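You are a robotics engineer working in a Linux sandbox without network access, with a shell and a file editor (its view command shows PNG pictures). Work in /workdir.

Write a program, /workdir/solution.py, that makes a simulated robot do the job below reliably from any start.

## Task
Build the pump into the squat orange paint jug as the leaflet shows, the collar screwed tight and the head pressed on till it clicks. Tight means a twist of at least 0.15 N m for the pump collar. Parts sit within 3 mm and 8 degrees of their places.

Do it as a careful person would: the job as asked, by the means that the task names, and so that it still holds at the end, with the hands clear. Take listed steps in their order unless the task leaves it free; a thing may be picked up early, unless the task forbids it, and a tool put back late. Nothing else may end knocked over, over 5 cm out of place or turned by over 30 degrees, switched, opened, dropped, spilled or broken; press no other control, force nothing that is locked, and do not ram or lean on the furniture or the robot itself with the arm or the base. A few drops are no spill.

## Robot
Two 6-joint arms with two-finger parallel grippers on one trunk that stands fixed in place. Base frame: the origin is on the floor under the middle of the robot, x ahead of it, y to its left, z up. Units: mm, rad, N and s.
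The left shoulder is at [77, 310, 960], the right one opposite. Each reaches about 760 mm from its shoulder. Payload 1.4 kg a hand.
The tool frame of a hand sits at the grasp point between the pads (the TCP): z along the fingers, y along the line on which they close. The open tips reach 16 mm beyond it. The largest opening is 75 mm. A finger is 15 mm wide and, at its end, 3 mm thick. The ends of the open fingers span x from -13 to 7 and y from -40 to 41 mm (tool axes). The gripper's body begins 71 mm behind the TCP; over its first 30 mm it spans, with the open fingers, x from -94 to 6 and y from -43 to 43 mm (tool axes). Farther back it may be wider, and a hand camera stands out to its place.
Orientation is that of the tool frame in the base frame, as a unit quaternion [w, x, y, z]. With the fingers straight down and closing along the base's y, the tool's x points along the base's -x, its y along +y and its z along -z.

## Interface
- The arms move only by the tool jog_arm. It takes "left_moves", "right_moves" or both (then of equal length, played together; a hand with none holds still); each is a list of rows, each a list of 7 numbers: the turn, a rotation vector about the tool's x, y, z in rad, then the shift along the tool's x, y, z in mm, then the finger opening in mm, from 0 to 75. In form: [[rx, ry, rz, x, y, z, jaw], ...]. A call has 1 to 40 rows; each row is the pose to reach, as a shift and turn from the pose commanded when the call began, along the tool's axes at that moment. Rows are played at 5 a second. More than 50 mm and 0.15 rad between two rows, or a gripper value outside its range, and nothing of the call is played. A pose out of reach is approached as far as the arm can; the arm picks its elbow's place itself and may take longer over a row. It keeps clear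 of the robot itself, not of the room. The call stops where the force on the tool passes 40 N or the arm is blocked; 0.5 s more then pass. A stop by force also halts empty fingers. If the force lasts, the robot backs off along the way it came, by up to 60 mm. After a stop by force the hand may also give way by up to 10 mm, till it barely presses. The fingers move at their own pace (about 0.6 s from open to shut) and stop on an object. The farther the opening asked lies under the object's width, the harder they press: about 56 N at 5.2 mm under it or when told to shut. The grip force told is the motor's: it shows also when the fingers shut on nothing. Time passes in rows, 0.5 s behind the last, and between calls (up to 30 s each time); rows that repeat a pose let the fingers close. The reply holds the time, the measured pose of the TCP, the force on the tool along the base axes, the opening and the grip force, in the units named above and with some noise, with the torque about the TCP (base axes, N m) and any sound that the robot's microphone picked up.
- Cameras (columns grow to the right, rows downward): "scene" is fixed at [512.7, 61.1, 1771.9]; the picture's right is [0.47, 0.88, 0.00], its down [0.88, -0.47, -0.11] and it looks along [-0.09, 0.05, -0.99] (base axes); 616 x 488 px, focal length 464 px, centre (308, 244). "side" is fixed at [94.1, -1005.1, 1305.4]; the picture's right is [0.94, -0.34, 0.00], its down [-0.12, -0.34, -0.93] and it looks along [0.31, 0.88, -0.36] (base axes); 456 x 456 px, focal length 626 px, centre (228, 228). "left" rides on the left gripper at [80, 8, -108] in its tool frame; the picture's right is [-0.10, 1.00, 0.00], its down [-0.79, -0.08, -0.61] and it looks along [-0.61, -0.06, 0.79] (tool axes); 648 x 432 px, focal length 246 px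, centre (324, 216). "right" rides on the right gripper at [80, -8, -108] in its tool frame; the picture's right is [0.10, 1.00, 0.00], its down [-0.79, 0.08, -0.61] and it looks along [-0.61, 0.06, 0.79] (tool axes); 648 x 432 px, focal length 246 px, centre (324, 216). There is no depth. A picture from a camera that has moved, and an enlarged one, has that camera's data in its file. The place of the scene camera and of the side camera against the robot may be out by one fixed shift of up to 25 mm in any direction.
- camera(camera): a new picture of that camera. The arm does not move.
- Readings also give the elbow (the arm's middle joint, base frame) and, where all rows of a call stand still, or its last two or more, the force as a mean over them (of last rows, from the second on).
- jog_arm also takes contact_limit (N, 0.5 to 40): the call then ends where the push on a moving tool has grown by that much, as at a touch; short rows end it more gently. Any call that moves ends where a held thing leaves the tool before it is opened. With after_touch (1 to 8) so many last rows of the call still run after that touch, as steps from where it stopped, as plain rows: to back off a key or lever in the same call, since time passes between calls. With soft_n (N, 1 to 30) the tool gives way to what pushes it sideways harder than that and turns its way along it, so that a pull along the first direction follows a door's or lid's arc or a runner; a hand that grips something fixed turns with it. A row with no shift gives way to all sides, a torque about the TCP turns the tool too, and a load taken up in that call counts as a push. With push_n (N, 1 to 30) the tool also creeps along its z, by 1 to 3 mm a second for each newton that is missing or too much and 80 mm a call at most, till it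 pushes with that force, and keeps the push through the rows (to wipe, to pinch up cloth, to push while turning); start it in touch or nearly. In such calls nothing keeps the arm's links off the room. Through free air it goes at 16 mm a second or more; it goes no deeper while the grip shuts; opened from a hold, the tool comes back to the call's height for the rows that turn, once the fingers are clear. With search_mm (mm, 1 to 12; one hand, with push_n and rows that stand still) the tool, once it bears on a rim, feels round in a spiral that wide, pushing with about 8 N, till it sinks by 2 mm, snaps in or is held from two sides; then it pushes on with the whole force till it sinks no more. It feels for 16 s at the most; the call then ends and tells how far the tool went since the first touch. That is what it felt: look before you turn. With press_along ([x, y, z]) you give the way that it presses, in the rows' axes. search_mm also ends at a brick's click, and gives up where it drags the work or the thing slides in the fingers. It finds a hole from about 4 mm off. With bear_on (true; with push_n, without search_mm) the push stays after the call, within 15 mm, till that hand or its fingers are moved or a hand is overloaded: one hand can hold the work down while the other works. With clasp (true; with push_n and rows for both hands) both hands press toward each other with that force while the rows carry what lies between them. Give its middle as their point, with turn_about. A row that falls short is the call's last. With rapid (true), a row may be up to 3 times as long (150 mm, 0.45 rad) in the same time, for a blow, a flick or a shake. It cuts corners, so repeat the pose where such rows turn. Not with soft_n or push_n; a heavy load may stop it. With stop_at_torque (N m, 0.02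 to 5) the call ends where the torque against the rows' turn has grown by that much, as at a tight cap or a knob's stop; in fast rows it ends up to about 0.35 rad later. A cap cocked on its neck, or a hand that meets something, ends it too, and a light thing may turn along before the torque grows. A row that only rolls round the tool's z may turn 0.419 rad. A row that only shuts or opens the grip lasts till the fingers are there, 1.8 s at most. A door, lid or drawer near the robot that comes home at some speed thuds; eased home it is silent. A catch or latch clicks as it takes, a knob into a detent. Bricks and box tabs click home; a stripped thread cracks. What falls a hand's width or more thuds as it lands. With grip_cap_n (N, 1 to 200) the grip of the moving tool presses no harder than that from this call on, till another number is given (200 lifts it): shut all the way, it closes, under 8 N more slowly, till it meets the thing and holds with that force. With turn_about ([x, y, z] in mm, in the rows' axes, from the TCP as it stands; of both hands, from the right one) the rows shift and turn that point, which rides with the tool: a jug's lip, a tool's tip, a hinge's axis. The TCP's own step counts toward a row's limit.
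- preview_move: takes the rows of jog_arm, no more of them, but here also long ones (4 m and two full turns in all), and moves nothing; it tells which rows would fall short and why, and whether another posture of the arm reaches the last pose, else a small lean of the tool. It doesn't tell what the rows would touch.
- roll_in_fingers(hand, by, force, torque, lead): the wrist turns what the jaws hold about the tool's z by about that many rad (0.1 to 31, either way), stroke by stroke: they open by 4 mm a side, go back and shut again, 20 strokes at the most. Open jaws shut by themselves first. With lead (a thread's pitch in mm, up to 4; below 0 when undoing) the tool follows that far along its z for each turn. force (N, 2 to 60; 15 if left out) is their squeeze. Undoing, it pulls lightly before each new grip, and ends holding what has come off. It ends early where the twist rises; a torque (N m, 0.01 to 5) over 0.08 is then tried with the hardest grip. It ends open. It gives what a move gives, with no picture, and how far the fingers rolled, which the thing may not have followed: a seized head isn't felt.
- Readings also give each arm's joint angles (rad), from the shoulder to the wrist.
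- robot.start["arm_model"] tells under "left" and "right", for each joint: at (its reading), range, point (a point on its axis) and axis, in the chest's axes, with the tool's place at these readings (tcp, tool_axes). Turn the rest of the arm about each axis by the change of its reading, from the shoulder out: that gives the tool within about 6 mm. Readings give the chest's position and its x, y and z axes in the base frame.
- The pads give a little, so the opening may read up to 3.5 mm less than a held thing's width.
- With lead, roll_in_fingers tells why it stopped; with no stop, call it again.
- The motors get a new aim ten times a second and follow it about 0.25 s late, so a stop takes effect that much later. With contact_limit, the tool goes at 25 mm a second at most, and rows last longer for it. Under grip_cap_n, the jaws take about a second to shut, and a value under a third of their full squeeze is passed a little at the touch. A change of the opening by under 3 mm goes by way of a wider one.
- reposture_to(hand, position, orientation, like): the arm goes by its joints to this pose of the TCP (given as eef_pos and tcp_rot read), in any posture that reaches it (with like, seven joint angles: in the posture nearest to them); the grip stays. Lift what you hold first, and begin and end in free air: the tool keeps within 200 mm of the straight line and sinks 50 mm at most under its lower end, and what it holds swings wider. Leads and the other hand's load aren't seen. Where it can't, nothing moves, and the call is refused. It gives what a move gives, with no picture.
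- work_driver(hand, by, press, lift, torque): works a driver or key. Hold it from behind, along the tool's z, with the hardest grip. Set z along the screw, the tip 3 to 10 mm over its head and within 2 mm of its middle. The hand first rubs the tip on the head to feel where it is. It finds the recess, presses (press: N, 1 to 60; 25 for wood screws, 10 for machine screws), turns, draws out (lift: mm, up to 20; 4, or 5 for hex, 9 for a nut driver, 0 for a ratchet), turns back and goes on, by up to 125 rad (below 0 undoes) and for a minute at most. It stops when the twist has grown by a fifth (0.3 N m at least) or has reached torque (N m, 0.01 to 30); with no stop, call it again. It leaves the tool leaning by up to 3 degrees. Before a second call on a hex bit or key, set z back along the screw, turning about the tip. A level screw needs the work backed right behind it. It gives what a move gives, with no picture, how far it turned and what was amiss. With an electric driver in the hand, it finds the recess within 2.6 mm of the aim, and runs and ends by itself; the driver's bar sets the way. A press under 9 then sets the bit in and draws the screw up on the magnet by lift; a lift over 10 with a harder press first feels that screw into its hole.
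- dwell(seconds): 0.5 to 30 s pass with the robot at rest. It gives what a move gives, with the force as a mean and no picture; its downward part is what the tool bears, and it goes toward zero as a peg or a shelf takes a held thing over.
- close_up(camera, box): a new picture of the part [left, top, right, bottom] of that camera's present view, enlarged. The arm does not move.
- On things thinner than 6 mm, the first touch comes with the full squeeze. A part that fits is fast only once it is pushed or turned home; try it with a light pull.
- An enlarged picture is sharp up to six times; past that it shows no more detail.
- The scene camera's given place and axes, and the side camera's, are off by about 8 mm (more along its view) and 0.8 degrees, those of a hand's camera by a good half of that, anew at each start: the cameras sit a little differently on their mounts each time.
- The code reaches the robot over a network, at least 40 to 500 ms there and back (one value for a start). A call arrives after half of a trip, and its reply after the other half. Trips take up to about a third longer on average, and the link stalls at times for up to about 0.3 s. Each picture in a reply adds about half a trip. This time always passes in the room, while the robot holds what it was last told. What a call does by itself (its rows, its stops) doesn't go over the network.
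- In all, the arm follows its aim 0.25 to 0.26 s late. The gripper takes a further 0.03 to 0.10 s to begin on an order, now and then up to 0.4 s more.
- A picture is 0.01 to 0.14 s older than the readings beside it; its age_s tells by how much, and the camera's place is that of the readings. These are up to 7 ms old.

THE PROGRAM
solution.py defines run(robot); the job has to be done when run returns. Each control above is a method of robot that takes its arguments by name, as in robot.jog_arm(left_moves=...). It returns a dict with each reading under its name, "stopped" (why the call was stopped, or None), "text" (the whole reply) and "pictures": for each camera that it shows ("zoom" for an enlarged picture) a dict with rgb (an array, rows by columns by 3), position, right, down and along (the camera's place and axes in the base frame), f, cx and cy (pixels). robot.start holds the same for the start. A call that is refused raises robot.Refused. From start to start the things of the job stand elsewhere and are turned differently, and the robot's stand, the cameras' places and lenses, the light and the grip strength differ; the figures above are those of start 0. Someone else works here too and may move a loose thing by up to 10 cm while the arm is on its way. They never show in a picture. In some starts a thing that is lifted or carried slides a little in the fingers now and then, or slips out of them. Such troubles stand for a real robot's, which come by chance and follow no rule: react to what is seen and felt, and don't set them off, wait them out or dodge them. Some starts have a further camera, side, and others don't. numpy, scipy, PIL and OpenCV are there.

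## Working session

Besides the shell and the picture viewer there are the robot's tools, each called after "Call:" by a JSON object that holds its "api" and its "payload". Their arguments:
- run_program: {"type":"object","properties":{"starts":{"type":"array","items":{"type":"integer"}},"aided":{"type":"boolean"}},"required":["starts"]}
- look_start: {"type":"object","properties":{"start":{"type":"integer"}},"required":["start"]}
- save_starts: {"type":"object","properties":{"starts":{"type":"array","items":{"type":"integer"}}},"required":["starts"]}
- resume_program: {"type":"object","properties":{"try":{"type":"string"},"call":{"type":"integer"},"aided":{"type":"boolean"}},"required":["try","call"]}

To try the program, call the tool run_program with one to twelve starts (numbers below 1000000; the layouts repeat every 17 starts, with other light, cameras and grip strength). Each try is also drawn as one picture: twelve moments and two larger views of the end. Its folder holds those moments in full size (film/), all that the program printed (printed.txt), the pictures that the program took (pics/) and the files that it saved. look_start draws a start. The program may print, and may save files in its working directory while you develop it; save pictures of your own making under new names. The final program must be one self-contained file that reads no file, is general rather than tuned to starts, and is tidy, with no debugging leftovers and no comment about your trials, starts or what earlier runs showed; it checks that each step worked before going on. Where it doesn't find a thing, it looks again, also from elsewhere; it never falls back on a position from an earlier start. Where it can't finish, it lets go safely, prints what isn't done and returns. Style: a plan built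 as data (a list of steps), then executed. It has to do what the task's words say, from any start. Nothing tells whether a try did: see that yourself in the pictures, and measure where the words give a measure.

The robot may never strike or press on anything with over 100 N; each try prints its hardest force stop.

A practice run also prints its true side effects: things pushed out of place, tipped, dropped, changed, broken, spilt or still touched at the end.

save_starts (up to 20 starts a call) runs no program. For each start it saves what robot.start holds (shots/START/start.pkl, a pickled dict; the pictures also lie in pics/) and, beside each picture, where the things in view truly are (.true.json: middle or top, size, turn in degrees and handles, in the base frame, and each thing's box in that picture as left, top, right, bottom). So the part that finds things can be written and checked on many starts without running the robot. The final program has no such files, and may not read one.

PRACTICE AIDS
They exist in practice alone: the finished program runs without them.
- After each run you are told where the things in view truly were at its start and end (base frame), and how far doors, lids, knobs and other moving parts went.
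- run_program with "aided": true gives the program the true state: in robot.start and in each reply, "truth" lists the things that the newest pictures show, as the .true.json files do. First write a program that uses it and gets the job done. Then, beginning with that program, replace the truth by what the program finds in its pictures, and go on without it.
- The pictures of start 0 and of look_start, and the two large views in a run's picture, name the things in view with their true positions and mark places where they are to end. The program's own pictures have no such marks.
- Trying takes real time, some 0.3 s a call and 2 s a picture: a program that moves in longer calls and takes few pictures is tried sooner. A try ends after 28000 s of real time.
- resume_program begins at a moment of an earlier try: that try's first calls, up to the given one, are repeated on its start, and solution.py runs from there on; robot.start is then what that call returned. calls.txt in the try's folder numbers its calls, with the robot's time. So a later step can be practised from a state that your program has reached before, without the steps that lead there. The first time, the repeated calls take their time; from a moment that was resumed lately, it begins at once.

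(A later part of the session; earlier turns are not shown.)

```bash
cd /workdir && sed -n 1,420p solution.py
```

```text
"""Builds the pump into the paint jug.

The outlines of the known shapes are matched to the pictures, which keeps one estimate of where the things, the hands
and the cameras truly are. One hand works while the other looks on. PLAN, at the end, lists the steps.
"""

from contextlib import suppress
from dataclasses import dataclass, replace

import cv2
import numpy as np
from scipy.spatial import ConvexHull
from scipy.spatial.distance import cdist
from scipy.spatial.transform import Rotation

UP = np.array([0.0, 0.0, 1.0])


# ---------------------------------------------------------------- rigid motions

def rot(vector):
    return cv2.Rodrigues(np.asarray(vector, float).reshape(3, 1))[0]


def rotvec(matrix):
    return Rotation.from_matrix(matrix[:3, :3]).as_rotvec()


def pose(position=(0, 0, 0), turn=None):
    T = np.eye(4)
    T[:3, 3] = position
    if turn is not None:
        T[:3, :3] = turn
    return T


def upright(x, y, z, yaw=0.0):
    return pose((x, y, z), rot(UP * yaw))


def inv(T):
    return pose(-T[:3, :3].T @ T[:3, 3], T[:3, :3].T)


def apply(T, points):
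    return np.asarray(points, float) @ T[:3, :3].T + T[:3, 3]


def squared(axes):
    """The rotation nearest to a set of rounded axes."""
    u, _, v = np.linalg.svd(axes)
    return u @ v


def nudge(twist):
    return pose(twist[:3], rot(twist[3:]))


def twist_of(T):
    return np.r_[T[:3, 3], rotvec(T)]


def unit(v):
    v = np.asarray(v, float)
    return v / np.maximum(np.linalg.norm(v, axis=-1, keepdims=True), 1e-12)


def yaw_of(T):
    return np.arctan2(T[1, 0], T[0, 0])


def wrap(angle):
    return (angle + np.pi) % (2 * np.pi) - np.pi


def strides(poses):
    """The distances and the angles between one pose and the next."""
    turns = Rotation.from_matrix(poses[:-1, :3, :3].swapaxes(1, 2) @ poses[1:, :3, :3]).magnitude()
    return np.linalg.norm(np.diff(poses[:, :3, 3], axis=0), axis=1), turns


def swing(a, b):
    """The shortest turn that takes direction a to direction b."""
    axis = np.cross(a, b) + [1e-11, 0, 0]
    return rot(unit(axis) * np.arctan2(np.linalg.norm(axis), np.dot(a, b)))


# ---------------------------------------------------------------- shapes

class Lathe:
    """A solid of revolution about z. The profile runs counter-clockwise in (r, z); a third entry marks a crease."""

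    def __init__(self, profile, at=None, drawn=True):
        self.T = np.eye(4) if at is None else at
        self.rz = np.array([p[:2] for p in profile], float)
        self.creases = [i for i, p in enumerate(profile) if len(p) > 2]
        self.drawn = drawn
        step = unit(np.diff(self.rz, axis=0))
        self.normals = np.c_[step[:, 1], -step[:, 0]]
        low, high = self.rz[:, 1].min(), self.rz[:, 1].max()
        self.centre = apply(self.T, (0, 0, (low + high) / 2))
        self.reach = np.hypot(self.rz[:, 0].max(), (high - low) / 2)

    def outline(self, eye, spacing):
        """Points on the creases and limbs as seen from eye, with their tangents and outward normals."""
        e = apply(inv(self.T), eye)
        found = []
        for i in self.creases:
            r, z = self.rz[i]
            n = unit(self.normals[max(i - 1, 0)] + self.normals[min(i, len(self.normals) - 1)])
            a = np.linspace(0, 2 * np.pi, int(np.clip(2 * np.pi * r / spacing, 12, 160)), endpoint=False)
            out = np.c_[np.cos(a), np.sin(a), 0 * a]
            found.append((r * out + z * UP, np.cross(UP, out), n[0] * out + n[1] * UP))
        away, bearing = np.hypot(e[0], e[1]), np.arctan2(e[1], e[0])
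        for (p, q), n in zip(zip(self.rz, self.rz[1:]), self.normals):
            if n[0] < 0.05:
                continue
            cosine = (p[0] + (p[1] - e[2]) * n[1] / n[0]) / max(away, 1e-6)
            count = int(np.linalg.norm(q - p) / spacing + 0.6)
            if abs(cosine) > 0.98 or count < 1:
                continue
            rz = p + (q - p) * ((np.arange(count) + 0.5) / count)[:, None]
            for a in bearing + np.arccos(cosine) * np.array([1, -1]):
                out = np.array([np.cos(a), np.sin(a), 0])
                ones = np.ones((count, 1))
                found.append((rz[:, :1] * out + rz[:, 1:] * UP, ones * (n[0] * UP - n[1] * out),
                              ones * (n[0] * out + n[1] * UP)))
        if not found:
            return np.zeros((3, 0, 3))
        points, tangents, normals = (np.concatenate(x) for x in zip(*found))
        return apply(self.T, points), tangents @ self.T[:3, :3].T, normals @ self.T[:3, :3].T

    def hides(self, eye, points):
        """Whether the solid lies between the eye and each point."""
        back = inv(self.T)
        e = apply(back, eye)
        d = apply(back, points) - e
        (r0, z0), (r1, z1) = self.rz[:-1].T, self.rz[1:].T
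        z1 = np.where(np.abs(z1 - z0) < 1e-3, z0 + 1e-3, z1)
        slope = (r1 - r0) / (z1 - z0)
        u, v = r0 + slope * (e[2] - z0), slope * d[:, 2:]
        a = (d[:, :2] ** 2).sum(1)[:, None] - v * v
        b = (d[:, :2] @ e[:2])[:, None] - u * v
        c = e[:2] @ e[:2] - u * u
        disc = b * b - a * c
        root, a = np.sqrt(np.maximum(disc, 0)), np.where(np.abs(a) < 1e-9, 1e-9, a)
        hit = np.zeros(len(d), bool)
        for t in ((-b - root) / a, (-b + root) / a):
            s = (e[2] + t * d[:, 2:] - z0) / (z1 - z0)
            hit |= ((disc > 0) & (t > 0) & (t < 1) & (s >= 0) & (s <= 1)).any(1)
        return hit

    def skin(self):
        rz = np.concatenate([np.linspace(p, q, int(np.linalg.norm(q - p) / 15) + 1, endpoint=False)
                             for p, q in zip(self.rz, self.rz[1:])])
        a = np.arange(8) * np.pi / 4
        return apply(self.T, np.concatenate([np.c_[r * np.cos(a), r * np.sin(a), 0 * a + z] for r, z in rz if r > 1]))

    def gap(self, points):
        """Distance of each point from the solid with its holes filled."""
        local = apply(inv(self.T), points)
        rz = np.stack([np.hypot(local[..., 0], local[..., 1]), local[..., 2]], -1)
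        low, high = np.minimum(self.rz[:-1], self.rz[1:]), np.maximum(self.rz[:-1], self.rz[1:])
        gaps = np.full(rz.shape[:-1], np.inf)
        for (_, z0), (r, z1) in zip(low, high):
            out, over = rz[..., 0] - r, np.maximum(z0 - rz[..., 1], rz[..., 1] - z1)
            gaps = np.minimum(gaps, np.hypot(out.clip(0), over.clip(0)) + np.maximum(out, over).clip(None, 0))
        return gaps


class Coil(Lathe):
    """A spring about z whose wire ends toward -y and has the given heights at the given turns; from afar a cylinder."""

    def __init__(self, radius, wire, turns, heights):
        outer, top = radius + wire, heights[-1] + wire
        super().__init__([(0, 0), (outer - 0.2, 0, True), (outer - 0.2, top - 0.6, True), (0, top - 0.6)])
        self.radius, self.wire, self.turns, self.heights = radius, wire, turns, heights
        self.core = rod(UP * 2 * wire, UP * (top - 2 * wire), radius - wire)

    def wire_at(self, turns):
        out = np.c_[np.sin(2 * np.pi * turns), -np.cos(2 * np.pi * turns), 0 * turns]
        return self.radius * out + np.interp(turns, self.turns, self.heights)[:, None] * UP, out

    def outline(self, eye, spacing):
        """The two end turns, a few points on the turns between them, and the tips of the turns at the limbs."""
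        if spacing > 2 * self.wire:
            return super().outline(eye, spacing)
        step, count, found = spacing / (2 * np.pi * self.radius), self.turns[-1], []
        end, body = np.arange(0, 1, step), np.arange(1, count - 1, 8 * step)
        for turns, side in ((np.r_[end, body], -1), (np.r_[body, count - 1 + end], 1)):
            wire = self.wire_at(turns)[0]
            tangents = unit(self.wire_at(turns + 1e-3)[0] - wire)
            normals = unit(np.cross(tangents, eye - wire))
            normals *= side * np.sign(normals[:, 2:])
            found.append((wire + self.wire * normals, tangents, normals))
        aside = np.arccos(min(self.radius / np.hypot(eye[0], eye[1]), 1))
        limbs = (np.arctan2(eye[0], -eye[1]) + np.array([aside, -aside])) / (2 * np.pi) % 1
        wire, out = self.wire_at((limbs[:, None] + np.arange(count)).ravel())
        for rise in (-0.36, -0.12, 0.12, 0.36):
            found.append((wire + self.wire * (0.85 * out + rise * UP), 0 * out + UP, out))
        return tuple(np.concatenate(x) for x in zip(*found))

    def hides(self, eye, points):
        return self.core.hides(eye, points)


class Hull:
    """A convex solid, of which the listed straight edges are looked for."""

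    def __init__(self, corners, edges=()):
        corners = np.array(corners, float)
        self.planes = np.unique(ConvexHull(corners).equations.round(6), axis=0)
        self.edges = np.array(edges, float).reshape(-1, 2, 3)
        self.drawn = len(edges) > 0
        self.centre = corners.mean(0)
        self.reach = np.linalg.norm(corners - self.centre, axis=1).max()

    def outline(self, eye, spacing):
        found = []
        for p, q in self.edges:
            count = int(np.clip(np.linalg.norm(q - p) / spacing, 1, 80))
            gaps = self.planes @ np.r_[(p + q) / 2, 1]
            normal = unit(self.planes[gaps > gaps.max() - 0.3, :3].sum(0))
            ones = np.ones((count, 1))
            found.append((p + (q - p) * ((np.arange(count) + 0.5) / count)[:, None], ones * unit(q - p), ones * normal))
        return tuple(np.concatenate(x) for x in zip(*found))

    def hides(self, eye, points):
        start = self.planes @ np.r_[eye, 1]
        rate = (points - eye) @ self.planes[:, :3].T
        rate = np.where(np.abs(rate) < 1e-9, 1e-9, rate)
        t = -start / rate
        enter = np.where(rate < 0, t, 0).max(1)
        leave = np.where(rate > 0, t, 1).min(1)
        return enter < leave

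    def gap(self, points):
        return (points @ self.planes[:, :3].T + self.planes[:, 3]).max(-1)


def box(xs, ys, zs, rims=()):
    """A box; its rim is looked for at each of the heights in rims."""
    round_it = [(xs[0], ys[0]), (xs[1], ys[0]), (xs[1], ys[1]), (xs[0], ys[1])]
    edges = [((*round_it[i - 1], z), (*round_it[i], z)) for z in rims for i in range(4)]
    return Hull([(*xy, z) for xy in round_it for z in zs], edges)


def rod(start, end, radius, drawn=True):
    way = np.subtract(end, start)
    length = np.linalg.norm(way)
    return Lathe([(0, 0), (radius, 0), (radius, length), (0, length)], pose(start, swing(UP, unit(way))), drawn)


class Ball:
    def __init__(self, centre, radius):
        self.centre, self.reach, self.drawn = np.array(centre, float), radius, True

    def outline(self, eye, spacing):
        to_eye = eye - self.centre
        rise = self.reach / np.linalg.norm(to_eye)
        a = np.linspace(0, 2 * np.pi, int(np.clip(2 * np.pi * self.reach / spacing, 12, 160)), endpoint=False)
        axes = swing(UP, unit(to_eye))
        normals = np.c_[np.c_[np.cos(a), np.sin(a)] * np.sqrt(1 - rise ** 2), 0 * a + rise] @ axes.T
        return self.centre + self.reach * normals, unit(np.cross(axes[:, 2], normals)), normals

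    def hides(self, eye, points):
        return passes_within(eye, points, self.centre, self.reach)

    def skin(self):
        return self.centre + self.reach * np.r_[np.eye(3), -np.eye(3)]

    def gap(self, points):
        return np.linalg.norm(points - self.centre, axis=-1) - self.reach


class Label:
    """A rectangle wrapped on an upright cylinder, with its middle toward -y."""

    def __init__(self, radius, half_angle, low, high):
        self.radius, self.half_angle, self.low, self.high = radius, half_angle, low, high
        self.centre, self.reach, self.drawn = UP * (low + high) / 2, radius + high - low, True

    def outline(self, eye, spacing):
        arc = np.linspace(-1, 1, int(np.clip(self.radius * self.half_angle / spacing, 6, 60))) * self.half_angle
        side = np.linspace(self.low + 2, self.high - 2, int(np.clip((self.high - self.low) / spacing, 4, 40)))
        a = np.r_[arc, arc, 0 * side + arc[0], 0 * side + arc[-1]]
        z = np.r_[0 * arc + self.low, 0 * arc + self.high, side, side]
        out = np.c_[np.sin(a), -np.cos(a), 0 * a]
        points = self.radius * out + z[:, None] * UP
        tangents = np.where((np.arange(len(a)) < 2 * len(arc))[:, None], np.cross(UP, out), UP)
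        facing = (unit(eye - points) * out).sum(1) > 0.25
        return points[facing], tangents[facing], out[facing]

    def hides(self, eye, points):
        return np.zeros(len(points), bool)

    def gap(self, points):
        return np.full(points.shape[:-1], np.inf)


def passes_within(eye, points, centre, radius):
    d = points - eye
    t = np.clip(d @ (centre - eye) / (d * d).sum(1), 0, 1)
    return np.linalg.norm(eye + t[:, None] * d - centre, axis=1) < radius


# ---------------------------------------------------------------- the things of the job and the hands (mm)

EDGE = True
TABLE = 740.0
NECK_TOP = 134.4
LABEL_HALF = np.radians(66)


def slab(half_x, half_y, height):
    return [box((-half_x, half_x), (-half_y, half_y), (0, height - 0.6), rims=(0,)),
            box((0.3 - half_x, half_x - 0.3), (0.3 - half_y, half_y - 0.3), (1, height - 0.3), rims=(height - 0.3,))]


SHAPES = {
    "jug": [Lathe([(0, 0), (45, 0), (49.4, 0.7, EDGE), (52.35, 7.3), (52.35, 80.6), (51.5, 88), (47.7, 95.1),
                   (40.4, 100.9), (29, 109), (19, 116.3), (19, NECK_TOP, EDGE), (15.65, NECK_TOP, EDGE),
                   (14.4, 133.2, EDGE), (14.4, 100), (0, 100)])],
    "label": [Label(52.5, LABEL_HALF, 13.6, 66)],
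    "barrel": [Lathe([(0, 0), (3.6, 0, EDGE), (4.45, 1), (4.45, 54.5), (5.4, 54.5, EDGE), (13.5, 68.8, EDGE),
                      (13.5, 122.1), (18.5, 122.1, EDGE), (18.5, 125.1, EDGE), (13.5, 125.1), (13.5, 137.2, EDGE),
                      (11.7, 137.2, EDGE), (10.4, 136, EDGE), (10.4, 80), (0, 80)])],
    "ball": [Ball((0, 0, 7), 7)],
    "spring": [Coil(8.6, 0.82, (0, 1, 10, 11), (0.8, 2.3, 31.7, 33.2))],
    "piston": [Lathe([(0, 0), (9, 0, EDGE), (9.93, 1.15), (9.93, 13.9, EDGE), (5.94, 16), (5.94, 69.1),
                      (4.95, 70.2, EDGE), (0, 70.2)])],
    "collar": [Lathe([(0, 0), (24.1, 0, EDGE), (24.1, 18.6, EDGE), (17.5, 18.6), (17.5, 32.1, EDGE),
                      (6.7, 32.1, EDGE), (6.7, 10), (0, 10)])],
    "ring": [Lathe([(0, 0), (11.4, 0, EDGE), (11.4, 13, EDGE), (7.1, 13, EDGE), (6.6, 1), (0, 1)])],
    "head": [Lathe([(0, 0), (9.35, 0, EDGE), (9.35, 10.9), (13.9, 12.8), (16.5, 25, EDGE), (13.9, 27.9, EDGE),
                    (0, 27.9)]),
             rod((0, -17, 19), (0, -57, 19), 3.95), rod((0, -61, 19), (0, -64.4, 7), 3.95)],
    "board": slab(75, 60, 11.9) + [
        Lathe([(0, 12), (17.8, 12, EDGE), (17.8, 95.3, EDGE), (14.7, 95.3, EDGE), (14.7, 13), (0, 13)],
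              pose((-35, 25, 0))),
        Lathe([(0, 12), (13.3, 12), (13.3, 25.7), (10.9, 25.7, EDGE), (10.9, 13), (0, 13)], pose((-35, -30, 0))),
        rod((40, -30, 12), (40, -30, 15), 7, drawn=False)],
    "block": slab(45, 35, 11.7) + [rod((-20, 0, 11), (-20, 0, 22), 5, drawn=False),
                                   rod((22, 0, 11), (22, 0, 36), 8, drawn=False)],
}

# Where the parts stand on their holders, and their play there (mm and degrees).
HOLDERS = {
    "barrel": ("board", upright(-35, 25, 12), [0.5, 0.5, 0.2, 0.8, 0.8, 0]),
    "piston": ("board", upright(-35, -30, 12), [0.5, 0.5, 0.2, 0.8, 0.8, 0]),
    "spring": ("board", upright(40, 25, 12), [0.5, 0.5, 0.2, 0.8, 0.8, 0]),
    "ball": ("board", upright(40, -30, 14), [0.5, 0.5, 0.3, 0, 0, 0]),
    "head": ("block", upright(-20, 0, 22.15, np.pi / 2), [0.4, 0.4, 0.3, 1, 1, 2]),
}

PAD = np.array([0.5, 0.0, 10.0])
FINGER = ((16, -5.7, 0.1, 3.0), (-10.6, -27.3, 0.5, 7.6), (-50.3, -67.4, 4.2, 24.0), (-64, -94, 4.2, 24.6))
PALM = [box((-94, 6), (-45, 45), (-101, -64)), rod((-43, 0, -101), (-43, 0, -250), 34, drawn=False)]


def finger(sign):
    """One finger with its pad at y = 0. FINGER lists its sections as z, back edge, inner face and outer face."""
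    solids = []
    for k, sections in enumerate(zip(FINGER, FINGER[1:])):
        corners = [(x, sign * y, z) for z, back, inner, outer in sections for x in (back, 6.5) for y in (inner, outer)]
        edges = [(corners[3], corners[7]), (corners[0], corners[4]), (corners[2], corners[3]), (corners[2], corners[0])]
        solids.append(Hull(corners, edges[:(4, 2, 0)[k]]))
    return solids


def camera_mount(sign):
    along = unit([-0.609, -0.0595 * sign, 0.7909])
    down = unit(np.cross(along, [-0.0973 * sign, 0.9953, 0]))
    return pose((80, 8 * sign, -107.7), np.c_[np.cross(down, along), down, along])


def hand_spheres(opening):
    """Rows of x, y, z and radius that cover a hand, with more room to spare the farther they lie from the tips."""
    rows = [(x, y, -84, 28) for x in (-78, -44, -10) for y in (-32, 0, 32)]
    rows += [(-43, 0, z, 55) for z in (-135, -185, -235)] + [(86, 0, -116, 25), (55, 0, -128, 18), (25, 0, -135, 18)]
    levels = np.array(FINGER[::-1])
    for z in (14.5, 9, 2, -6, -15, -25, -37, -50):
        back, inner, outer = (np.interp(z, levels[:, 0], levels[:, k]) for k in (1, 2, 3))
        radius = (outer - inner) / 2
        rows += [(x, sign * (opening / 2 + inner + radius), z, radius + (14.5 - z) * 0.08)
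                 for x in np.linspace(back + radius, 6.5 - radius, 4) for sign in (1, -1)]
    return np.array(rows, float)


def leaning(yaw, lean):
    """The tool's axes with the fingers closing level and pointing down and toward yaw."""
    return rot(UP * yaw) @ rot([0, -lean, 0]) @ np.diag([-1.0, 1.0, -1.0])


# ---------------------------------------------------------------- what is believed about the room

SWELL = 0.15


class Frame:
    """A rigid thing or a camera, placed against its parent."""

    def __init__(self, name, parent, T, solids=()):
        self.name, self.parent, self.T, self.solids = name, parent, T, list(solids)
        self.slot = None
        self.shown = True
        self.rest = None

    def world(self):
        return self.T if self.parent is None else self.parent.world() @ self.T

    def chain(self):
        return [self] + ([] if self.parent is None else self.parent.chain())

    def present(self):
        return all(link.shown for link in self.chain())

    def point(self, z=0.0):
        return apply(self.world(), UP * z)
```

```bash
cd /workdir && sed -n 1380,1780p solution.py
```

```text
class Finder(Workshop):
    """Finding things anywhere on the table."""

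    # Places for a hand with a view of the table: x, y outward, z and the turn toward the middle.
    LOOKOUTS = ((300, 400, 980, 0.6), (330, 150, 1010, 0.2), (420, 430, 980, 1.0))

    def park(self, arm, lookout=0):
        x, y, z, yaw = self.LOOKOUTS[lookout]
        goal = pose((x, y * arm.sign, z), leaning(-yaw * arm.sign, 0.65))
        if np.linalg.norm(arm.tool.point() - goal[:3, 3]) > 30:
            self.travel(arm, goal)

    def viewpoints(self, cameras, lookouts=len(LOOKOUTS)):
        """The cameras where they are, and then again with the hands at each of so many lookouts."""
        yield from cameras
        for lookout in range(lookouts):
            for arm in self.arms:
                if arm.held or arm.jaw > 0:
                    with suppress(Trouble):
                        self.park(arm, lookout)
            yield from cameras

    def find(self, things):
        for camera in self.viewpoints([self.scene] + [arm.camera for arm in self.arms]):
            view = self.picture(camera)
            self.take_in(view)
            tones = Tones(view, self.table.point()[2])
            things = [thing for thing in things if not self.spot(thing, tones)]
            if not things:
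                return
        raise Lost(things)

    def spot(self, thing, tones):
        """Looks more closely at the places whose colours suit the thing, till its outline fits one."""
        marks, turns = list(MARKS.get(thing.name, ())), thing.name in ("board", "block", "head")
        for child in self.things.values():
            if turns and child.parent is thing and child.shown and child.name in MARKS:
                marks.append((MARKS[child.name][0][0], apply(child.T, MARKS[child.name][0][1])))
        size = max(np.linalg.norm(solid.centre) + solid.reach for solid in thing.solids)
        camera, before = tones.view.camera, self.belief.copy()
        others = [other for other in self.standing() if other is not thing]
        for score, T in tones.places(marks, np.radians(np.arange(0, 360, 6)) if turns else [0]) if marks else ():
            if score < 0.42 or not self.belief.in_sight(tones.view, self.table.point(12) + [T[:3, 3]], others)[0]:
                continue
            self.belief.place(thing, self.table, T, [80, 80, 0, 0, 0, 5 * turns])
            self.belief.tie(thing, camera, 5)
            if self.confirm(thing, camera, thing.point(20), 0.8 * size + 20):
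                return True
            self.belief.restore(before)
        return False

    def confirm(self, thing, camera, focus, radius):
        """Whether a close look finds a thing, with all that it carries, about where it is believed to be."""
        report = self.take_in(self.picture(camera, focus, radius))
        counts, shares = np.transpose([report[member] for member in self.family(thing)])
        return counts.sum() > 20 and counts @ shares > 0.76 * counts.sum()

    def look_round(self, arm, subject):
        """A wide look, which also follows up the other things if they have been moved."""
        view = self.picture(arm.camera)
        standing = self.standing()
        for thing in standing:
            self.unsettle(thing, 0.7)
        report = self.fit(view, list({subject, self.base_of(subject)}))
        for thing in misfits(report, standing):
            level = self.table.point()[2]
            self.spot(thing, Tones(view, level)) or self.spot(thing, Tones(self.picture(self.scene), level))

    def find_label(self, arm):
        """The turn of the jug, from an end of its label on which the colours and the edges agree."""
        label, yaws = self.label, np.radians(np.arange(0.5, 360))
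        for camera in self.viewpoints([arm.camera, self.other(arm).camera, self.scene]):
            view = self.picture(camera, self.jug.point(55), 80)
            try:
                self.fit(view, [self.jug], (1, 4, 12))
            except Lost:
                continue
            votes = Tones(view, self.table.point()[2]).label_votes(self.belief, self.jug, yaws)
            yaw = yaws[votes.argmax()]
            if votes[np.abs(wrap(yaws - yaw)) > np.radians(8)].max() > votes.max() - 1.5:
                continue
            before = self.belief.copy()
            self.belief.place(label, self.jug, upright(0, 0, 0, yaw - yaw_of(self.jug.world())), [0, 0, 0, 0, 0, 2])
            count, share = self.belief.refine(view, [label], self.belief.seek(view, [label]))[label]
            label.shown = False
            found, doubt = yaw_of(label.world()), self.belief.turn_doubt(label)
            if count > 25 and share > 0.6 and doubt < 0.015 and abs(wrap(found - yaw)) < np.radians(4):
                return found
            self.belief.restore(before)
        raise Lost([self.jug])

    def find_spout(self):
        """The turn of the head, which shows best from above."""
        head = self.things["head"]
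        self.belief.loosen(head, [0, 0, 0, 0, 0, 3])
        for camera in self.viewpoints([self.scene] + [arm.camera for arm in self.arms]):
            with suppress(Lost):
                self.fit(self.picture(camera, apply(head.world(), head.solids[1].centre), 70), [head])
                if self.belief.turn_doubt(head) < 0.015:
                    return yaw_of(head.world())
        raise Lost([head])


# ---------------------------------------------------------------- the job

@dataclass
class Gate:
    """A narrow place on a part's way in (mm)."""

    name: str           # the thing that the part meets,
    mouth: float        # at this height of that thing
    own: float          # and this height of its own
    within: float       # how well it has to be centred


@dataclass
class Part:
    """How a part is handled (mm, N). Heights are those above its own foot, or of its foot in the jug."""

    name: str
    width: float        # across the grip
    height: float
    grip: float         # height of the pads
    squeeze: float
    gates: tuple
    release: float      # height in the jug at which it is let go
    seat: float         # height at which it rests,
    slack: float        # give or take; None where it is out of sight


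BARREL = Part("barrel", 26.4, 137.2, 136, 30,
              (Gate("jug", NECK_TOP, 0, 3), Gate("jug", NECK_TOP, 52, 4), Gate("jug", NECK_TOP, 63, 1)), 14, 12.1, 1.5)
BALL = Part("ball", 14, 14, 12.5, 15, (Gate("barrel", 137.2, 0, 1.5),), 150.5, 74, None)
SPRING = Part("spring", 18.6, 33.2, 32, 15, (Gate("barrel", 137.2, 0, 1),), 130.5, 91, None)
PISTON = Part("piston", 11.8, 70.2, 62, 25, (Gate("barrel", 137.2, 0, 0.9),), 126.5, 125.2, 2.5)
COLLAR = Part("collar", 48.2, 32.1, 12.5, 40,
              (Gate("piston", 70.2, 0, 3), Gate("piston", 70.2, 27, 1), Gate("jug", NECK_TOP, 0, 0.8)), 126.5, 128, 7)
RING = Part("ring", 22.7, 13, 10.5, 20, (Gate("piston", 70.2, 0, 0.9),), 156, 153.6, 2)
HEAD = Part("head", 32.6, 27.9, 23, 200, (Gate("piston", 70.2, 0, 0.8),), 183.3, 183.8, 2.5)
PARTS = {part.name: part for part in (BARREL, BALL, SPRING, PISTON, COLLAR, RING, HEAD)}

HOVER = 4.0
COLLAR_HOME = 121.9
COLLAR_LEAD = 4.0 / (2 * np.pi)     # mm for each rad
TIGHT = 0.15                        # N m
TRIES = 6
SPINS = np.radians(np.arange(0, 360, 10))
LEANS = np.radians(np.arange(20, 86, 5))


def grip_pose(part, spin, lean):
    """The tool's pose in the part's frame."""
    return pose(UP * part.grip, leaning(spin, lean)) @ pose(-PAD)


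def spout_in_the_way(part, spins):
    return (np.abs(wrap(spins - np.pi / 2)) > np.radians(46)) & (part is HEAD)


def turned(T, centre, angle):
    """A pose turned about the upright through a point."""
    return upright(*centre, angle) @ pose(-centre) @ T


class Handler(Finder):
    """Taking parts up, carrying them to the jug and turning them there."""

    # ------------------------------------------------------------ choosing

    def rate(self, arm, tool_sets, opening, ignore):
        """A cost for each set of poses that the tool has to take: low for easy reach and much room."""
        tool_sets = np.asarray(tool_sets)
        postures, margins = arm.solve(tool_sets)
        postures, margins = postures.reshape(len(tool_sets), -1, 6), margins.reshape(len(tool_sets), -1).min(1)
        bend = np.abs(postures[..., 4] - np.pi / 2).max(1)
        stretch = np.maximum(1.1 - postures[..., 2].min(1), 0)
        cost = np.where(margins > 0.07, 15 * np.maximum(0.2 - margins, 0) + 0.5 * bend + 12 * stretch ** 2, np.inf)
        fine = np.isfinite(cost)
        if fine.any():
            gaps = self.room(arm, postures[fine], opening, ignore).reshape(fine.sum(), -1).min(1)
            cost[fine] += np.where(gaps > 0.5, 2 * np.maximum(1 - gaps / 12, 0), np.inf)
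        return cost

    def column(self, part, grip):
        """The tool's highest and lowest pose over the jug."""
        top = self.hover(part.gates[0]) + 18
        return [pose(self.jug.point(z)) @ grip for z in (top, part.release)]

    def rate_putting(self, part, arm, grips):
        return self.rate(arm, [self.column(part, grip) for grip in grips], part.width + 8,
                         [self.things[part.name]] + self.family(self.jug))

    def lift_of(self, part):
        """How far a part has to rise to be clear of what it stands in."""
        thing = self.things[part.name]
        if self.jug in thing.chain():
            return self.column(part, np.eye(4))[0][2, 3] - thing.point()[2]
        return 100.0 if part is BARREL else 40.0

    def choose_grip(self, part):
        """The arm and its grip on the part that suit both ends of the move, even if the part tips in the fingers."""
        thing, lift = self.things[part.name], self.lift_of(part)
        best = (np.inf,)
        for arm in self.arms:
            grip_sets = [np.array([grip_pose(part, spin, lean) for spin in SPINS]) for lean in LEANS]
            putting = np.array([self.rate_putting(part, arm, grips).min() for grips in grip_sets])
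            for k in np.flatnonzero(np.isfinite(putting)):
                taking = self.rate(arm, [[raised(thing.world() @ grip, z) for z in (0, lift)] for grip in grip_sets[k]],
                                   part.width + 14, self.family(self.jug if self.jug in thing.chain() else thing))
                taking[spout_in_the_way(part, SPINS)] = np.inf
                tipped = np.pad(putting, 3, constant_values=np.inf)[k:k + 7].clip(0, 7).mean()
                across = max(-arm.sign * thing.point()[1], 0)
                cost = taking.min() + (putting[k] + tipped) / 2 + 2 * abs(LEANS[k] - 0.75) + across / 200
                if cost < best[0]:
                    best = (cost, arm, grip_sets[k][taking.argmin()])
        if not np.isfinite(best[0]):
            raise Trouble("no hand can take the %s to the jug" % part.name)
        return best[1:]

    def choose_spin(self, part, arm):
        """The turn with which the held part is best put in, or None if it cannot be held upright over the jug."""
        spins = SPINS + yaw_of(self.label.world()) * (part is HEAD)
        costs = self.rate_putting(part, arm, [upright(0, 0, 0, spin) @ inv(arm.held.T) for spin in spins])
        costs += 0.7 * np.abs(wrap(SPINS)) * (part is HEAD)
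        return spins[costs.argmin()] if np.isfinite(costs.min()) else None

    def choose_stroke(self, part, angle):
        """The arm and grip that can turn a part on the jug by the most of an angle, and how far that is."""
        thing, step = self.things[part.name], np.radians(5)
        spins = np.arange(72) * step * np.sign(angle)
        steps = min(int(abs(angle) / step) + 1, 36)
        best = (np.inf,)
        for arm in self.arms:
            for lean in np.radians(np.arange(35, 70, 5)):
                grips = np.array([grip_pose(part, spin, lean) for spin in spins])
                costs = self.rate(arm, [[thing.world() @ grip] for grip in grips], 75, self.family(self.jug))
                worst = np.maximum.accumulate([np.roll(costs, -k) for k in range(steps + 1)])
                worst[worst > 1.7] = np.inf
                worst[:, spout_in_the_way(part, spins)] = np.inf
                worst += 3 * step * (steps - np.arange(steps + 1))[:, None] + abs(lean - 0.8)
                length, first = np.unravel_index(worst.argmin(), worst.shape)
                if length and worst[length, first] < best[0]:
                    best = (worst[length, first], arm, grips[first], np.clip(angle, -length * step, length * step))
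        if not np.isfinite(best[0]):
            raise Trouble("no hand can turn the %s" % part.name)
        return best[1:]

    # ------------------------------------------------------------ the idle hand

    def watch(self, arm, focus, keep_off):
        """Puts the idle hand's camera where it sees the focus from across the working hand's line of sight."""
        sight = focus - (keep_off[0] @ self.other(arm).camera.T)[:3, 3]
        options = []
        for bearing in arm.bearing(focus) + np.radians(np.arange(-70, 71, 10)):
            for distance in (220, 260, 300, 350):
                for lean in np.radians((35, 45)):
                    axes = leaning(bearing, lean)
                    eye = focus - distance * rot(UP * bearing) @ [np.cos(0.35), 0, -np.sin(0.35)]
                    across = abs(np.sin(bearing - np.arctan2(sight[1], sight[0])))
                    options.append((pose(eye - axes @ arm.camera.T[:3, 3], axes), distance / 150 - 4 * across))
        tools = np.array([T for T, _ in options])
        costs = self.rate(arm, tools[:, None], 75, ()) + [cost for _, cost in options]
        arm.jaw, fine = 75.0, np.flatnonzero(np.isfinite(costs))
        if len(fine):
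            gaps = self.apart(arm, arm.solve(tools[fine])[0], self.other(arm).solve(keep_off)[0])
            costs[fine[gaps < 10]] = np.inf
        if np.isfinite(costs.min()):
            self.travel(arm, tools[costs.argmin()])
        else:
            self.park(arm)

    def make_way(self, arm, keep_off):
        """Parks the idle hand if it is near the poses that the working hand is to take."""
        postures = arm.solve(keep_off)[0]
        if self.apart(arm, np.r_[postures, np.linspace(arm.posture(), postures[0], 6)]).min() < 20:
            self.park(self.other(arm))

    # ------------------------------------------------------------ taking hold

    def reach_for(self, part, arm, grip):
        """Brings the open fingers round a part, looking at it on the way down."""
        thing = self.things[part.name]
        clear = part.height - part.grip + 14.5
        arm.jaw = min(75.0, part.width + 30)
        self.make_way(arm, [raised(thing.world() @ grip, z) for z in (50, 0, self.lift_of(part))])
        before = thing.point()
        self.travel(arm, raised(thing.world() @ grip, clear + 30))
        self.look_round(arm, thing)
        if np.linalg.norm(thing.point() - before) > 15:
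            raise Trouble("the %s has been moved" % part.name)
        arm.jaw = min(75.0, part.width + 14)
        for height, within, radius in ((clear, 2, 45), (5, 1.5, 35)):
            self.settle(arm, raised(thing.world() @ grip, height), within, 2.5)
            self.look(arm, thing.point(part.grip), max(radius, part.width), thing)
        self.settle(arm, thing.world() @ grip, 1.0, 1.0)

    def grasp(self, part, arm):
        self.jaws(arm, 0, grip_cap_n=part.squeeze)
        if abs(arm.width - part.width + 1) > 3:
            raise Trouble("the fingers closed to %.1f mm on the %s" % (arm.width, part.name))

    def pinched(self, part, arm):
        """A part's pose in the hand whose fingers have just shut and centred it between them."""
        seen = inv(arm.tool.world()) @ self.things[part.name].world()
        axes = swing(seen[:3, 2], unit(seen[:3, 2] * [1, 0, 1])) @ seen[:3, :3]
        return pose(apply(seen, UP * part.grip) * [1, 0, 1], axes) @ pose(-UP * part.grip)

    def take_hold(self, part, arm, grip):
        """Grips a part, and grips anew if the hand has risen or sunk while the fingers shut."""
        thing = self.things[part.name]
        self.reach_for(part, arm, grip)
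        self.grasp(part, arm)
        for _ in range(2):
            if abs(apply(arm.tool.world(), PAD)[2] - thing.point(part.grip)[2]) < max(part.height / 10, 1.5):
                break
            self.open_fingers(part, arm)
            self.unsettle(thing, 1)
            self.look(arm, thing.point(part.grip), max(35, part.width), thing)
            self.settle(arm, thing.world() @ grip, 1.0, 1.0)
            self.grasp(part, arm)
        self.homes.setdefault(thing, (thing.parent, thing.T))
        self.belief.place(thing, arm.tool, self.pinched(part, arm), [0] * 6)
        self.loosen_hold(thing, [1.2, 0.3, 1.2, 0.5, 1.5, 0.5])
        arm.held, arm.hold_width = thing, arm.width

    def pick(self, part):
        """Returns the arm that holds the part. If its holder comes along, both are set down again."""
        thing = self.things[part.name]
        for arm in self.arms:
            if arm.held is thing:
                return arm
        arm, grip = self.choose_grip(part)
        holder, place, lift = thing.parent, thing.T, self.lift_of(part)
        self.take_hold(part, arm, grip)
        hold = arm.tool.world()
        stop = self.bear(arm, between(hold, raised(hold, lift), 6), 0)
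        risen, before = arm.tool.point()[2] - hold[2, 3], self.belief.copy()
        report = self.look(arm, thing.point(part.grip - min(part.height / 3, 20)), 40, thing)
        if stop or risen < lift - 15 or misfits(report, [holder], samples=150):
            self.belief.restore(before)
            self.set_down(part, arm, raised(arm.tool.world(), -risen), holder, place)
            self.missing = self.standing()
            raise Trouble("the %s does not come free" % part.name)
        return arm

    # ------------------------------------------------------------ putting in

    def height_in_jug(self, thing):
        return thing.point()[2] - self.jug.point()[2]

    def mouth(self, gate):
        return self.things[gate.name].point(gate.mouth)

    def hover(self, gate):
        """The height in the jug at which a part is centred for a gate."""
        return (self.mouth(gate) - self.jug.point())[2] - gate.own + HOVER

    def over(self, arm, gate, height, spin):
        """The tool's pose that holds its part upright over a gate, with its foot at a height in the jug."""
        return upright(*self.mouth(gate)[:2], self.jug.point(height)[2], spin) @ inv(arm.held.T)

    def line_up(self, part, arm, gate, spin):
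        """Puts the held part where a dip takes it into a gate's middle, looking from two sides after each move."""
        met, held = self.things[gate.name], arm.held
        for _ in range(8):
            tip = apply(held.T, UP * gate.own)
            way = arm.point_rates(arm.q, tip)[:3, 1]
            slant = way / way[2] - UP
            goal = pose(slant * (HOVER + 1)) @ self.over(arm, gate, self.hover(gate), spin)
            self.settle(arm, goal, 0.7 * gate.within, 2.0, tip)
            for viewer in (self.other(arm), arm):
                self.look(viewer, self.mouth(gate) + UP * (3 - gate.own / 3 * (part is COLLAR)), 32, held, met)
            off = held.point(gate.own) - self.mouth(gate)
            if np.linalg.norm((off - slant * (off[2] + 1))[:2]) < gate.within:
                return
        raise Trouble("the %s could not be centred" % part.name)

    def offer(self, part):
        """Takes a part to the jug, with the other hand watching. Returns the arm and the part's turn."""
        arm = self.pick(part)
        watcher, spin = self.other(arm), self.choose_spin(part, arm)
        if spin is None:
            self.put_back(arm)
            raise Trouble("the %s has tipped in the fingers" % part.name)
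        column = self.column(part, upright(0, 0, 0, spin) @ inv(arm.held.T))
        met, mouth = self.things[part.gates[0].name], self.mouth(part.gates[0])
        self.make_way(arm, column)
        self.travel(arm, column[0])
        if misfits(self.look(arm, None, None, arm.held, self.jug), self.family(self.jug)):
            raise Lost([self.jug])
        self.watch(watcher, mouth, column)
        self.look_round(watcher, self.jug)
        if np.linalg.norm(self.mouth(part.gates[0]) - mouth) > 15:
            raise Trouble("the jug has been moved")
        self.look(watcher, mouth + UP * min(part.height / 2 + 10, 55), max(part.height / 2 + 10, 50), arm.held, met)
        return arm, spin

    def lift_off(self, arm, gate, height):
        """Takes a part off an edge on which it has caught, and allows for what the touch has shifted."""
        self.dip(arm, -height)
        self.unsettle(arm.held, 1.2)
```

```bash
cd /workdir && sed -n 1780,2129p solution.py
```

```text
        self.unsettle(arm.held, 1.2)
        self.unsettle(self.things[gate.name], 1.5)

    def enter(self, part, arm, gate, spin):
        """Dips the held part into a gate with no push. Where it catches, it is lifted and centred anew."""
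        for catches in range(5):
            self.line_up(part, arm, gate, spin)
            level = self.hover(gate) - HOVER
            for _ in range(2):
                self.dip(arm, self.height_in_jug(arm.held) - max(level - 7, part.release))
                if self.height_in_jug(arm.held) < max(level - 2.5, part.release + 3.5):
                    return
            if catches and self.height_in_jug(arm.held) < part.seat + (part.slack or 0):
                return
            self.lift_off(arm, gate, HOVER + 3)
        raise Trouble("the %s keeps catching on the %s" % (part.name, gate.name))

    def lower(self, part, arm, spin):
        """Lowers the held part to where it is let go, with no push. A place where it catches is one more gate."""
        gate, held = part.gates[-1], arm.held
        for _ in range(10):
            height = self.height_in_jug(held)
            depth = min(height - part.release, 14)
            if depth < 3.5:
                return
            self.bear(arm, between(arm.tool.world(), self.over(arm, gate, height - depth, spin), 5), 0)
            if self.height_in_jug(held) > height - 0.45 * depth:
                if depth < 9:
                    return
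                snag = replace(gate, own=self.mouth(gate)[2] - held.point()[2])
                self.lift_off(arm, snag, HOVER + 3)
                self.enter(part, arm, snag, spin)
        raise Trouble("the %s sticks on its way down" % part.name)

    def put_back(self, arm):
        """Sets what a hand holds down where it was taken from."""
        thing, watcher = arm.held, self.other(arm)
        if thing is None:
            return
        part, (parent, T) = PARTS[thing.name], self.homes[thing]
        lift = self.lift_of(part)

        def over_home(height):
            return raised(parent.world() @ T @ inv(thing.T), height)

        column = [over_home(lift), over_home(0)]
        self.make_way(arm, column)
        self.travel(arm, column[0])
        self.look(arm, None, None, thing)
        self.watch(watcher, thing.point(), column)
        self.look(watcher, None, None, thing)
        for _ in range(3):
            for viewer in (watcher, arm):
                self.look(viewer, thing.point(), 50, thing)
            self.settle(arm, over_home(lift - 22), 0.7, 2.0, thing.T[:3, 3])
        self.dip(arm, 12)
        self.set_down(part, arm, over_home(0), parent, T)

    def set_down(self, part, arm, tool, holder, place):
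        """Lowers a part into its place on a holder, and takes the strain off the hand before letting go."""
        self.bear(arm, between(arm.tool.world(), tool, 5), 0)
        self.bear(arm, [arm.tool.world()] * 2, 0)
        self.let_go(part, arm, holder)
        self.belief.place(self.things[part.name], holder, place, [1.5, 1.5, 1, 1, 1, 3 * (part is HEAD)])

    def open_fingers(self, part, arm):
        """Opens the fingers round a part. Where a rim hems their tips in, they are eased and raised out of it."""
        for _ in range(3):
            self.jaws(arm, part.width + 14)
            if arm.width > arm.jaw - 4:
                return
            self.jaws(arm, part.width - 1)
            self.dip(arm, -6)
        raise Trouble("the fingers cannot open round the %s" % part.name)

    def let_go(self, part, arm, parent):
        """Opens the fingers, takes the hand up and away, and allows for what the touch has shifted."""
        thing = self.things[part.name]
        arm.held = None
        self.belief.place(thing, parent, inv(parent.world()) @ thing.world(), [1, 1, 2, 1, 1, 3 * (part is HEAD)])
        self.open_fingers(part, arm)
        self.slide(arm, raised(arm.tool.world(), part.height - part.grip + 30))
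        for member in self.family(self.base_of(thing)):
            self.unsettle(member, 0.5 if member.parent is self.table else 1.5)

    def suppose(self, part, height, doubt):
        """Takes a part to be in the jug at a height, give or take a doubt in mm."""
        thing, neck = self.things[part.name], pose(UP * (NECK_TOP - height))
        T = upright(0, 0, height, yaw_of(inv(self.jug.world()) @ thing.world()))
        self.belief.place(thing, self.jug, T, [0.6, 0.6, 0.2, 0.5, 0.5, 3 * (part is HEAD)], neck)
        self.belief.loosen(thing, doubt * np.array([0, 0, 1, 0.4, 0.4, 0]), neck)

    def seat(self, part):
        """Checks that a part which was let go has come to rest in its place."""
        thing = self.things[part.name]
        focus = thing.point(part.grip)
        viewers = sorted(self.arms, key=lambda arm: -np.linalg.norm(arm.tool.point() - focus))
        if part.slack is None:
            before = self.belief.copy()
            seen = thing.shown and self.confirm(thing, viewers[0].camera, focus, 40)
            if seen and self.height_in_jug(thing) > part.release - 6:
                raise Trouble("the %s is stuck in the barrel's mouth" % part.name)
            self.belief.restore(before)
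            self.suppose(part, part.seat, 0)
            thing.shown = False
            self.look(viewers[0], self.jug.point(NECK_TOP), 40, self.things["barrel"])
            return
        self.suppose(part, part.seat, 1 + part.slack / 2)
        counts = []
        for camera in self.viewpoints([arm.camera for arm in viewers]):
            counts.append(self.fit(self.picture(camera, thing.point(part.height - 15), 48), [thing])[thing][0])
            if len(counts) > 1 and sum(counts) > 100:
                break
        else:
            raise Lost([thing])
        if abs(self.height_in_jug(thing) - part.seat) > part.slack:
            raise Trouble("the %s rests %.1f mm off its seat" % (part.name, self.height_in_jug(thing) - part.seat))

    def turn(self, arm, thing, angle, push):
        """Turns the gripped thing about its upright while pushing it down."""
        hold = arm.tool.world()
        angles = np.r_[0, 0, angle * eased(abs(angle) / 0.06)]
        pushes = np.minimum(np.arange(1, len(angles) + 1) / 2, 1) * push
        stop = self.bear(arm, [turned(hold, thing.point(), a) for a in angles], pushes)
        if stop:
            raise Trouble("the hand was stopped while turning the %s: %s" % (thing.name, stop))

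    def ease(self, arm, opening):
        """Takes the push off a hand and opens it."""
        self.bear(arm, [arm.tool.world()] * 3, [3, 1.5, 0])
        self.jaws(arm, opening)

    def back_off(self, arm):
        """Takes a hand, with what it holds, straight up out of the work."""
        if not arm.held and arm.jaw == 0:
            self.jaws(arm, arm.width + 14)
        tools = [raised(arm.tool.world(), z) for z in range(0, 170, 10)]
        postures, margins = arm.solve(tools, arm.q)
        free = (self.room(arm, postures) > 15) | (np.roll(margins, -1) < 0) | (np.arange(len(tools)) == len(tools) - 1)
        if free.argmax():
            self.bear(arm, between(tools[0], tools[free.argmax()], 6), 0)


class Job(Handler):
    """The steps of the plan. Each may be begun again after trouble."""

    def survey(self):
        for arm in self.arms:
            self.park(arm)
        names = ("jug", "board", "collar", "ring", "block")
        self.find([self.things[name] for name in names])
        for arm in self.arms:
            self.look(arm, np.mean([self.things[name].point(40) for name in names], 0), 200, self.jug)

    def insert(self, part):
        if self.things[part.name].parent is self.jug:
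            with suppress(Trouble):
                return self.seat(part)
        arm, spin = self.offer(part)
        for gate in part.gates:
            self.enter(part, arm, gate, spin)
        self.lower(part, arm, spin)
        self.let_go(part, arm, self.jug)
        self.seat(part)

    def thread_left(self, expected):
        """How far the collar has yet to sink. Glare on the jug's shoulder can make that look a little more."""
        seen = self.height_in_jug(self.things["collar"]) - COLLAR_HOME
        return np.clip(expected, seen - 0.8, seen)

    def screw(self, part):
        """Turns the collar stroke by stroke till it is all but home."""
        collar, expected = self.things[part.name], np.inf
        arm, grip, sweep = self.choose_stroke(part, -2.0)
        self.park(self.other(arm))
        self.reach_for(part, arm, grip)
        for _ in range(16):
            left = self.thread_left(expected)
            angle = np.clip(0.3 - left / COLLAR_LEAD, sweep, -0.2)
            self.grasp(part, arm)
            self.turn(arm, collar, angle, 6)
            self.ease(arm, 75)
            expected = left + 0.85 * angle * COLLAR_LEAD
            self.suppose(part, COLLAR_HOME + left, 1.5 + 2 * (left > 6))
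            self.unsettle(self.jug, 1)
            self.look(arm, collar.point(15), 45, collar)
            if self.thread_left(expected) < 0.5:
                return self.slide(arm, raised(arm.tool.world(), 45))
            way_back = angle * (1 - eased(-angle / 0.08))
            self.drive(arm, self.postures(arm, [turned(collar.world() @ grip, collar.point(), a) for a in way_back]))
            self.look(arm, collar.point(15), 45, collar)
            self.settle(arm, collar.world() @ grip, 1.2, 2)
        raise Trouble("the collar does not run home")

    def tighten(self, part):
        """Twists the collar in short pulls while pressing the jug on the table, till the jug has to turn with it.

        A bare jug gives way at about 0.1 N m; each newton of push adds 0.014 N m to that.
        """
        collar = self.things[part.name]
        arm, grip, sweep = self.choose_stroke(part, -1.0)
        watcher = self.other(arm)
        self.park(watcher)
        yaw = self.find_label(watcher)
        self.reach_for(part, arm, grip)
        self.grasp(part, arm)
        hold, dragged = arm.tool.world(), 0.0
        shares = np.r_[np.zeros(5), np.linspace(0, 1, 8), np.ones(6)]
        pushes = np.r_[np.linspace(6, 18, 5), np.full(10, 18), np.linspace(15, 7, 4)]
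        for pull in range(max(round(-sweep / 0.2), 2)):
            self.bear(arm, [turned(hold, collar.point(), -0.2 * (pull + share)) for share in shares], pushes)
            twist, before, yaw = arm.torque[2], yaw, self.find_label(watcher)
            slip = np.degrees(wrap(before - yaw))
            dragged += slip * (slip > 5)
            if dragged and (twist > TIGHT or dragged > 14):
                break
        self.ease(arm, 75)
        self.suppose(part, COLLAR_HOME, 1)
        self.unsettle(self.jug, 1.5)
        self.look(arm, collar.point(15), 45, collar)
        self.slide(arm, raised(arm.tool.world(), 45))
        if not dragged or self.height_in_jug(collar) > COLLAR_HOME + 1:
            raise Trouble("the collar is not tight")

    def press(self, part):
        """Pushes the head on with a little more force each time till it clicks. The push eases within the same call."""
        head = self.things[part.name]
        if not self.clicked:
            arm, spin = self.offer(part)
            self.line_up(part, arm, part.gates[0], spin)
            self.dip(arm, self.height_in_jug(head) - self.hover(part.gates[0]) + HOVER + 4)
            self.heard = ""
            for push in (9, 14, 19, 24):
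                start, depth = arm.tool.world(), self.height_in_jug(head) - part.release
                tools = [raised(start, -depth * share) for share in np.linspace(0, 2, 21).clip(0, 1)]
                self.bear(arm, tools, push * (1 - np.abs(np.linspace(-1, 1, 21))))
                self.clicked = "snap" in self.heard or "click" in self.heard
                if self.clicked:
                    break
                self.unsettle(head, 1)
                self.unsettle(self.things["piston"], 1.5)
                self.look(self.other(arm), head.point(5), 45, head)
                if self.height_in_jug(head) > part.release + 9:
                    raise Trouble("the head has not found the stem")
            else:
                raise Trouble("the head has not clicked")
            self.let_go(part, arm, self.jug)
        self.seat(part)

    def aim(self, part):
        """Turns the head till its spout is over the middle of the label, and rights it if it leans in its play."""
        head = self.things[part.name]
        for degrees, offset in ((2, 1.5), (2, 1.5), (2.5, 2), (3, 2.5), (3.5, np.inf), (4, np.inf)):
            self.withdraw()
            angle = wrap(self.find_label(self.arms[0]) - self.find_spout())
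            leans = np.hypot(*(head.point(part.height / 2) - self.jug.point())[:2]) > offset
            if abs(angle) < np.radians(degrees) and not leans:
                return
            arm, grip, angle = self.choose_stroke(part, angle + np.clip(angle, -0.025, 0.025))
            self.make_way(arm, [turned(head.world() @ grip, head.point(), a) for a in (0, angle)])
            self.reach_for(part, arm, grip)
            self.grasp(part, arm)
            hold = self.pinched(part, arm)
            self.turn(arm, head, angle, 1)
            if leans:
                righted = upright(*self.jug.point(self.height_in_jug(head)), yaw_of(arm.tool.world() @ hold))
                self.settle(arm, righted @ inv(hold), 0.7, 2.0, tries=5)
            head.T = inv(head.parent.world()) @ arm.tool.world() @ hold
            self.let_go(part, arm, self.jug)
            self.seat(part)
        raise Trouble("the spout does not stay over the label")

    def withdraw(self):
        for arm in self.arms:
            self.back_off(arm)
            self.park(arm)

    def retrieve(self, part):
        """Looks for a part in the jug or on its holder, and then all over the table."""
        thing = self.things[part.name]
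        over_jug = np.hypot(*(thing.point() - self.jug.point())[:2]) < 8
        if over_jug and part.slack is None:
            return self.suppose(part, part.seat, 0)
        if over_jug or part.name in HOLDERS:
            for camera in self.viewpoints([arm.camera for arm in self.arms], 1):
                before = self.belief.copy()
                if over_jug:
                    self.suppose(part, part.seat + 6 * (part is HEAD), 5)
                else:
                    self.shelve(part.name)
                    self.unsettle(thing, 4)
                if self.confirm(thing, camera, thing.point(part.grip - 10), 50):
                    return
                self.belief.restore(before)
        self.find([thing])

    def recover(self, trouble):
        """Frees the hands and finds what has gone astray."""
        self.missing += [thing for thing in getattr(trouble, "things", ()) if thing not in self.missing]
        for arm in self.arms:
            self.back_off(arm)
        for thing in list(self.missing):
            base = self.base_of(thing)
            if not thing.shown and thing.name in PARTS:
                self.retrieve(PARTS[thing.name])
            elif base.parent is self.table:
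                self.find([base])
            self.missing.remove(thing)

    def attempt(self, step, *arguments):
        """Carries out a step, beginning it anew after trouble. Returns the last trouble if it cannot be done."""
        trouble = None
        for _ in range(TRIES):
            try:
                if trouble:
                    self.recover(trouble)
                step(self, *arguments)
                return None
            except (Trouble, self.robot.Refused, np.linalg.LinAlgError) as error:
                trouble = error
        return trouble


PLAN = [
    ("find the things", Job.survey),
    ("put the barrel into the jug", Job.insert, BARREL),
    ("put the ball into the barrel", Job.insert, BALL),
    ("put the spring on the ball", Job.insert, SPRING),
    ("put the piston on the spring", Job.insert, PISTON),
    ("set the collar on the jug's neck", Job.insert, COLLAR),
    ("screw the collar down", Job.screw, COLLAR),
    ("tighten the collar", Job.tighten, COLLAR),
    ("put the dose ring on the stem", Job.insert, RING),
    ("press the head on till it clicks", Job.press, HEAD),
    ("turn the spout over the label", Job.aim, HEAD),
    ("take the hands clear", Job.withdraw),
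]


def run(robot):
    job = Job(robot)
    for index, (_, step, *arguments) in enumerate(PLAN):
        trouble = job.attempt(step, *arguments)
        if trouble:
            for arm in job.arms:
                job.attempt(Job.put_back, arm)
            job.attempt(Job.withdraw)
            print("Stopped because %s. Not done: %s." % (trouble, "; ".join(title for title, *_ in PLAN[index:])))
            return
    print("The pump is built into the jug.")
```

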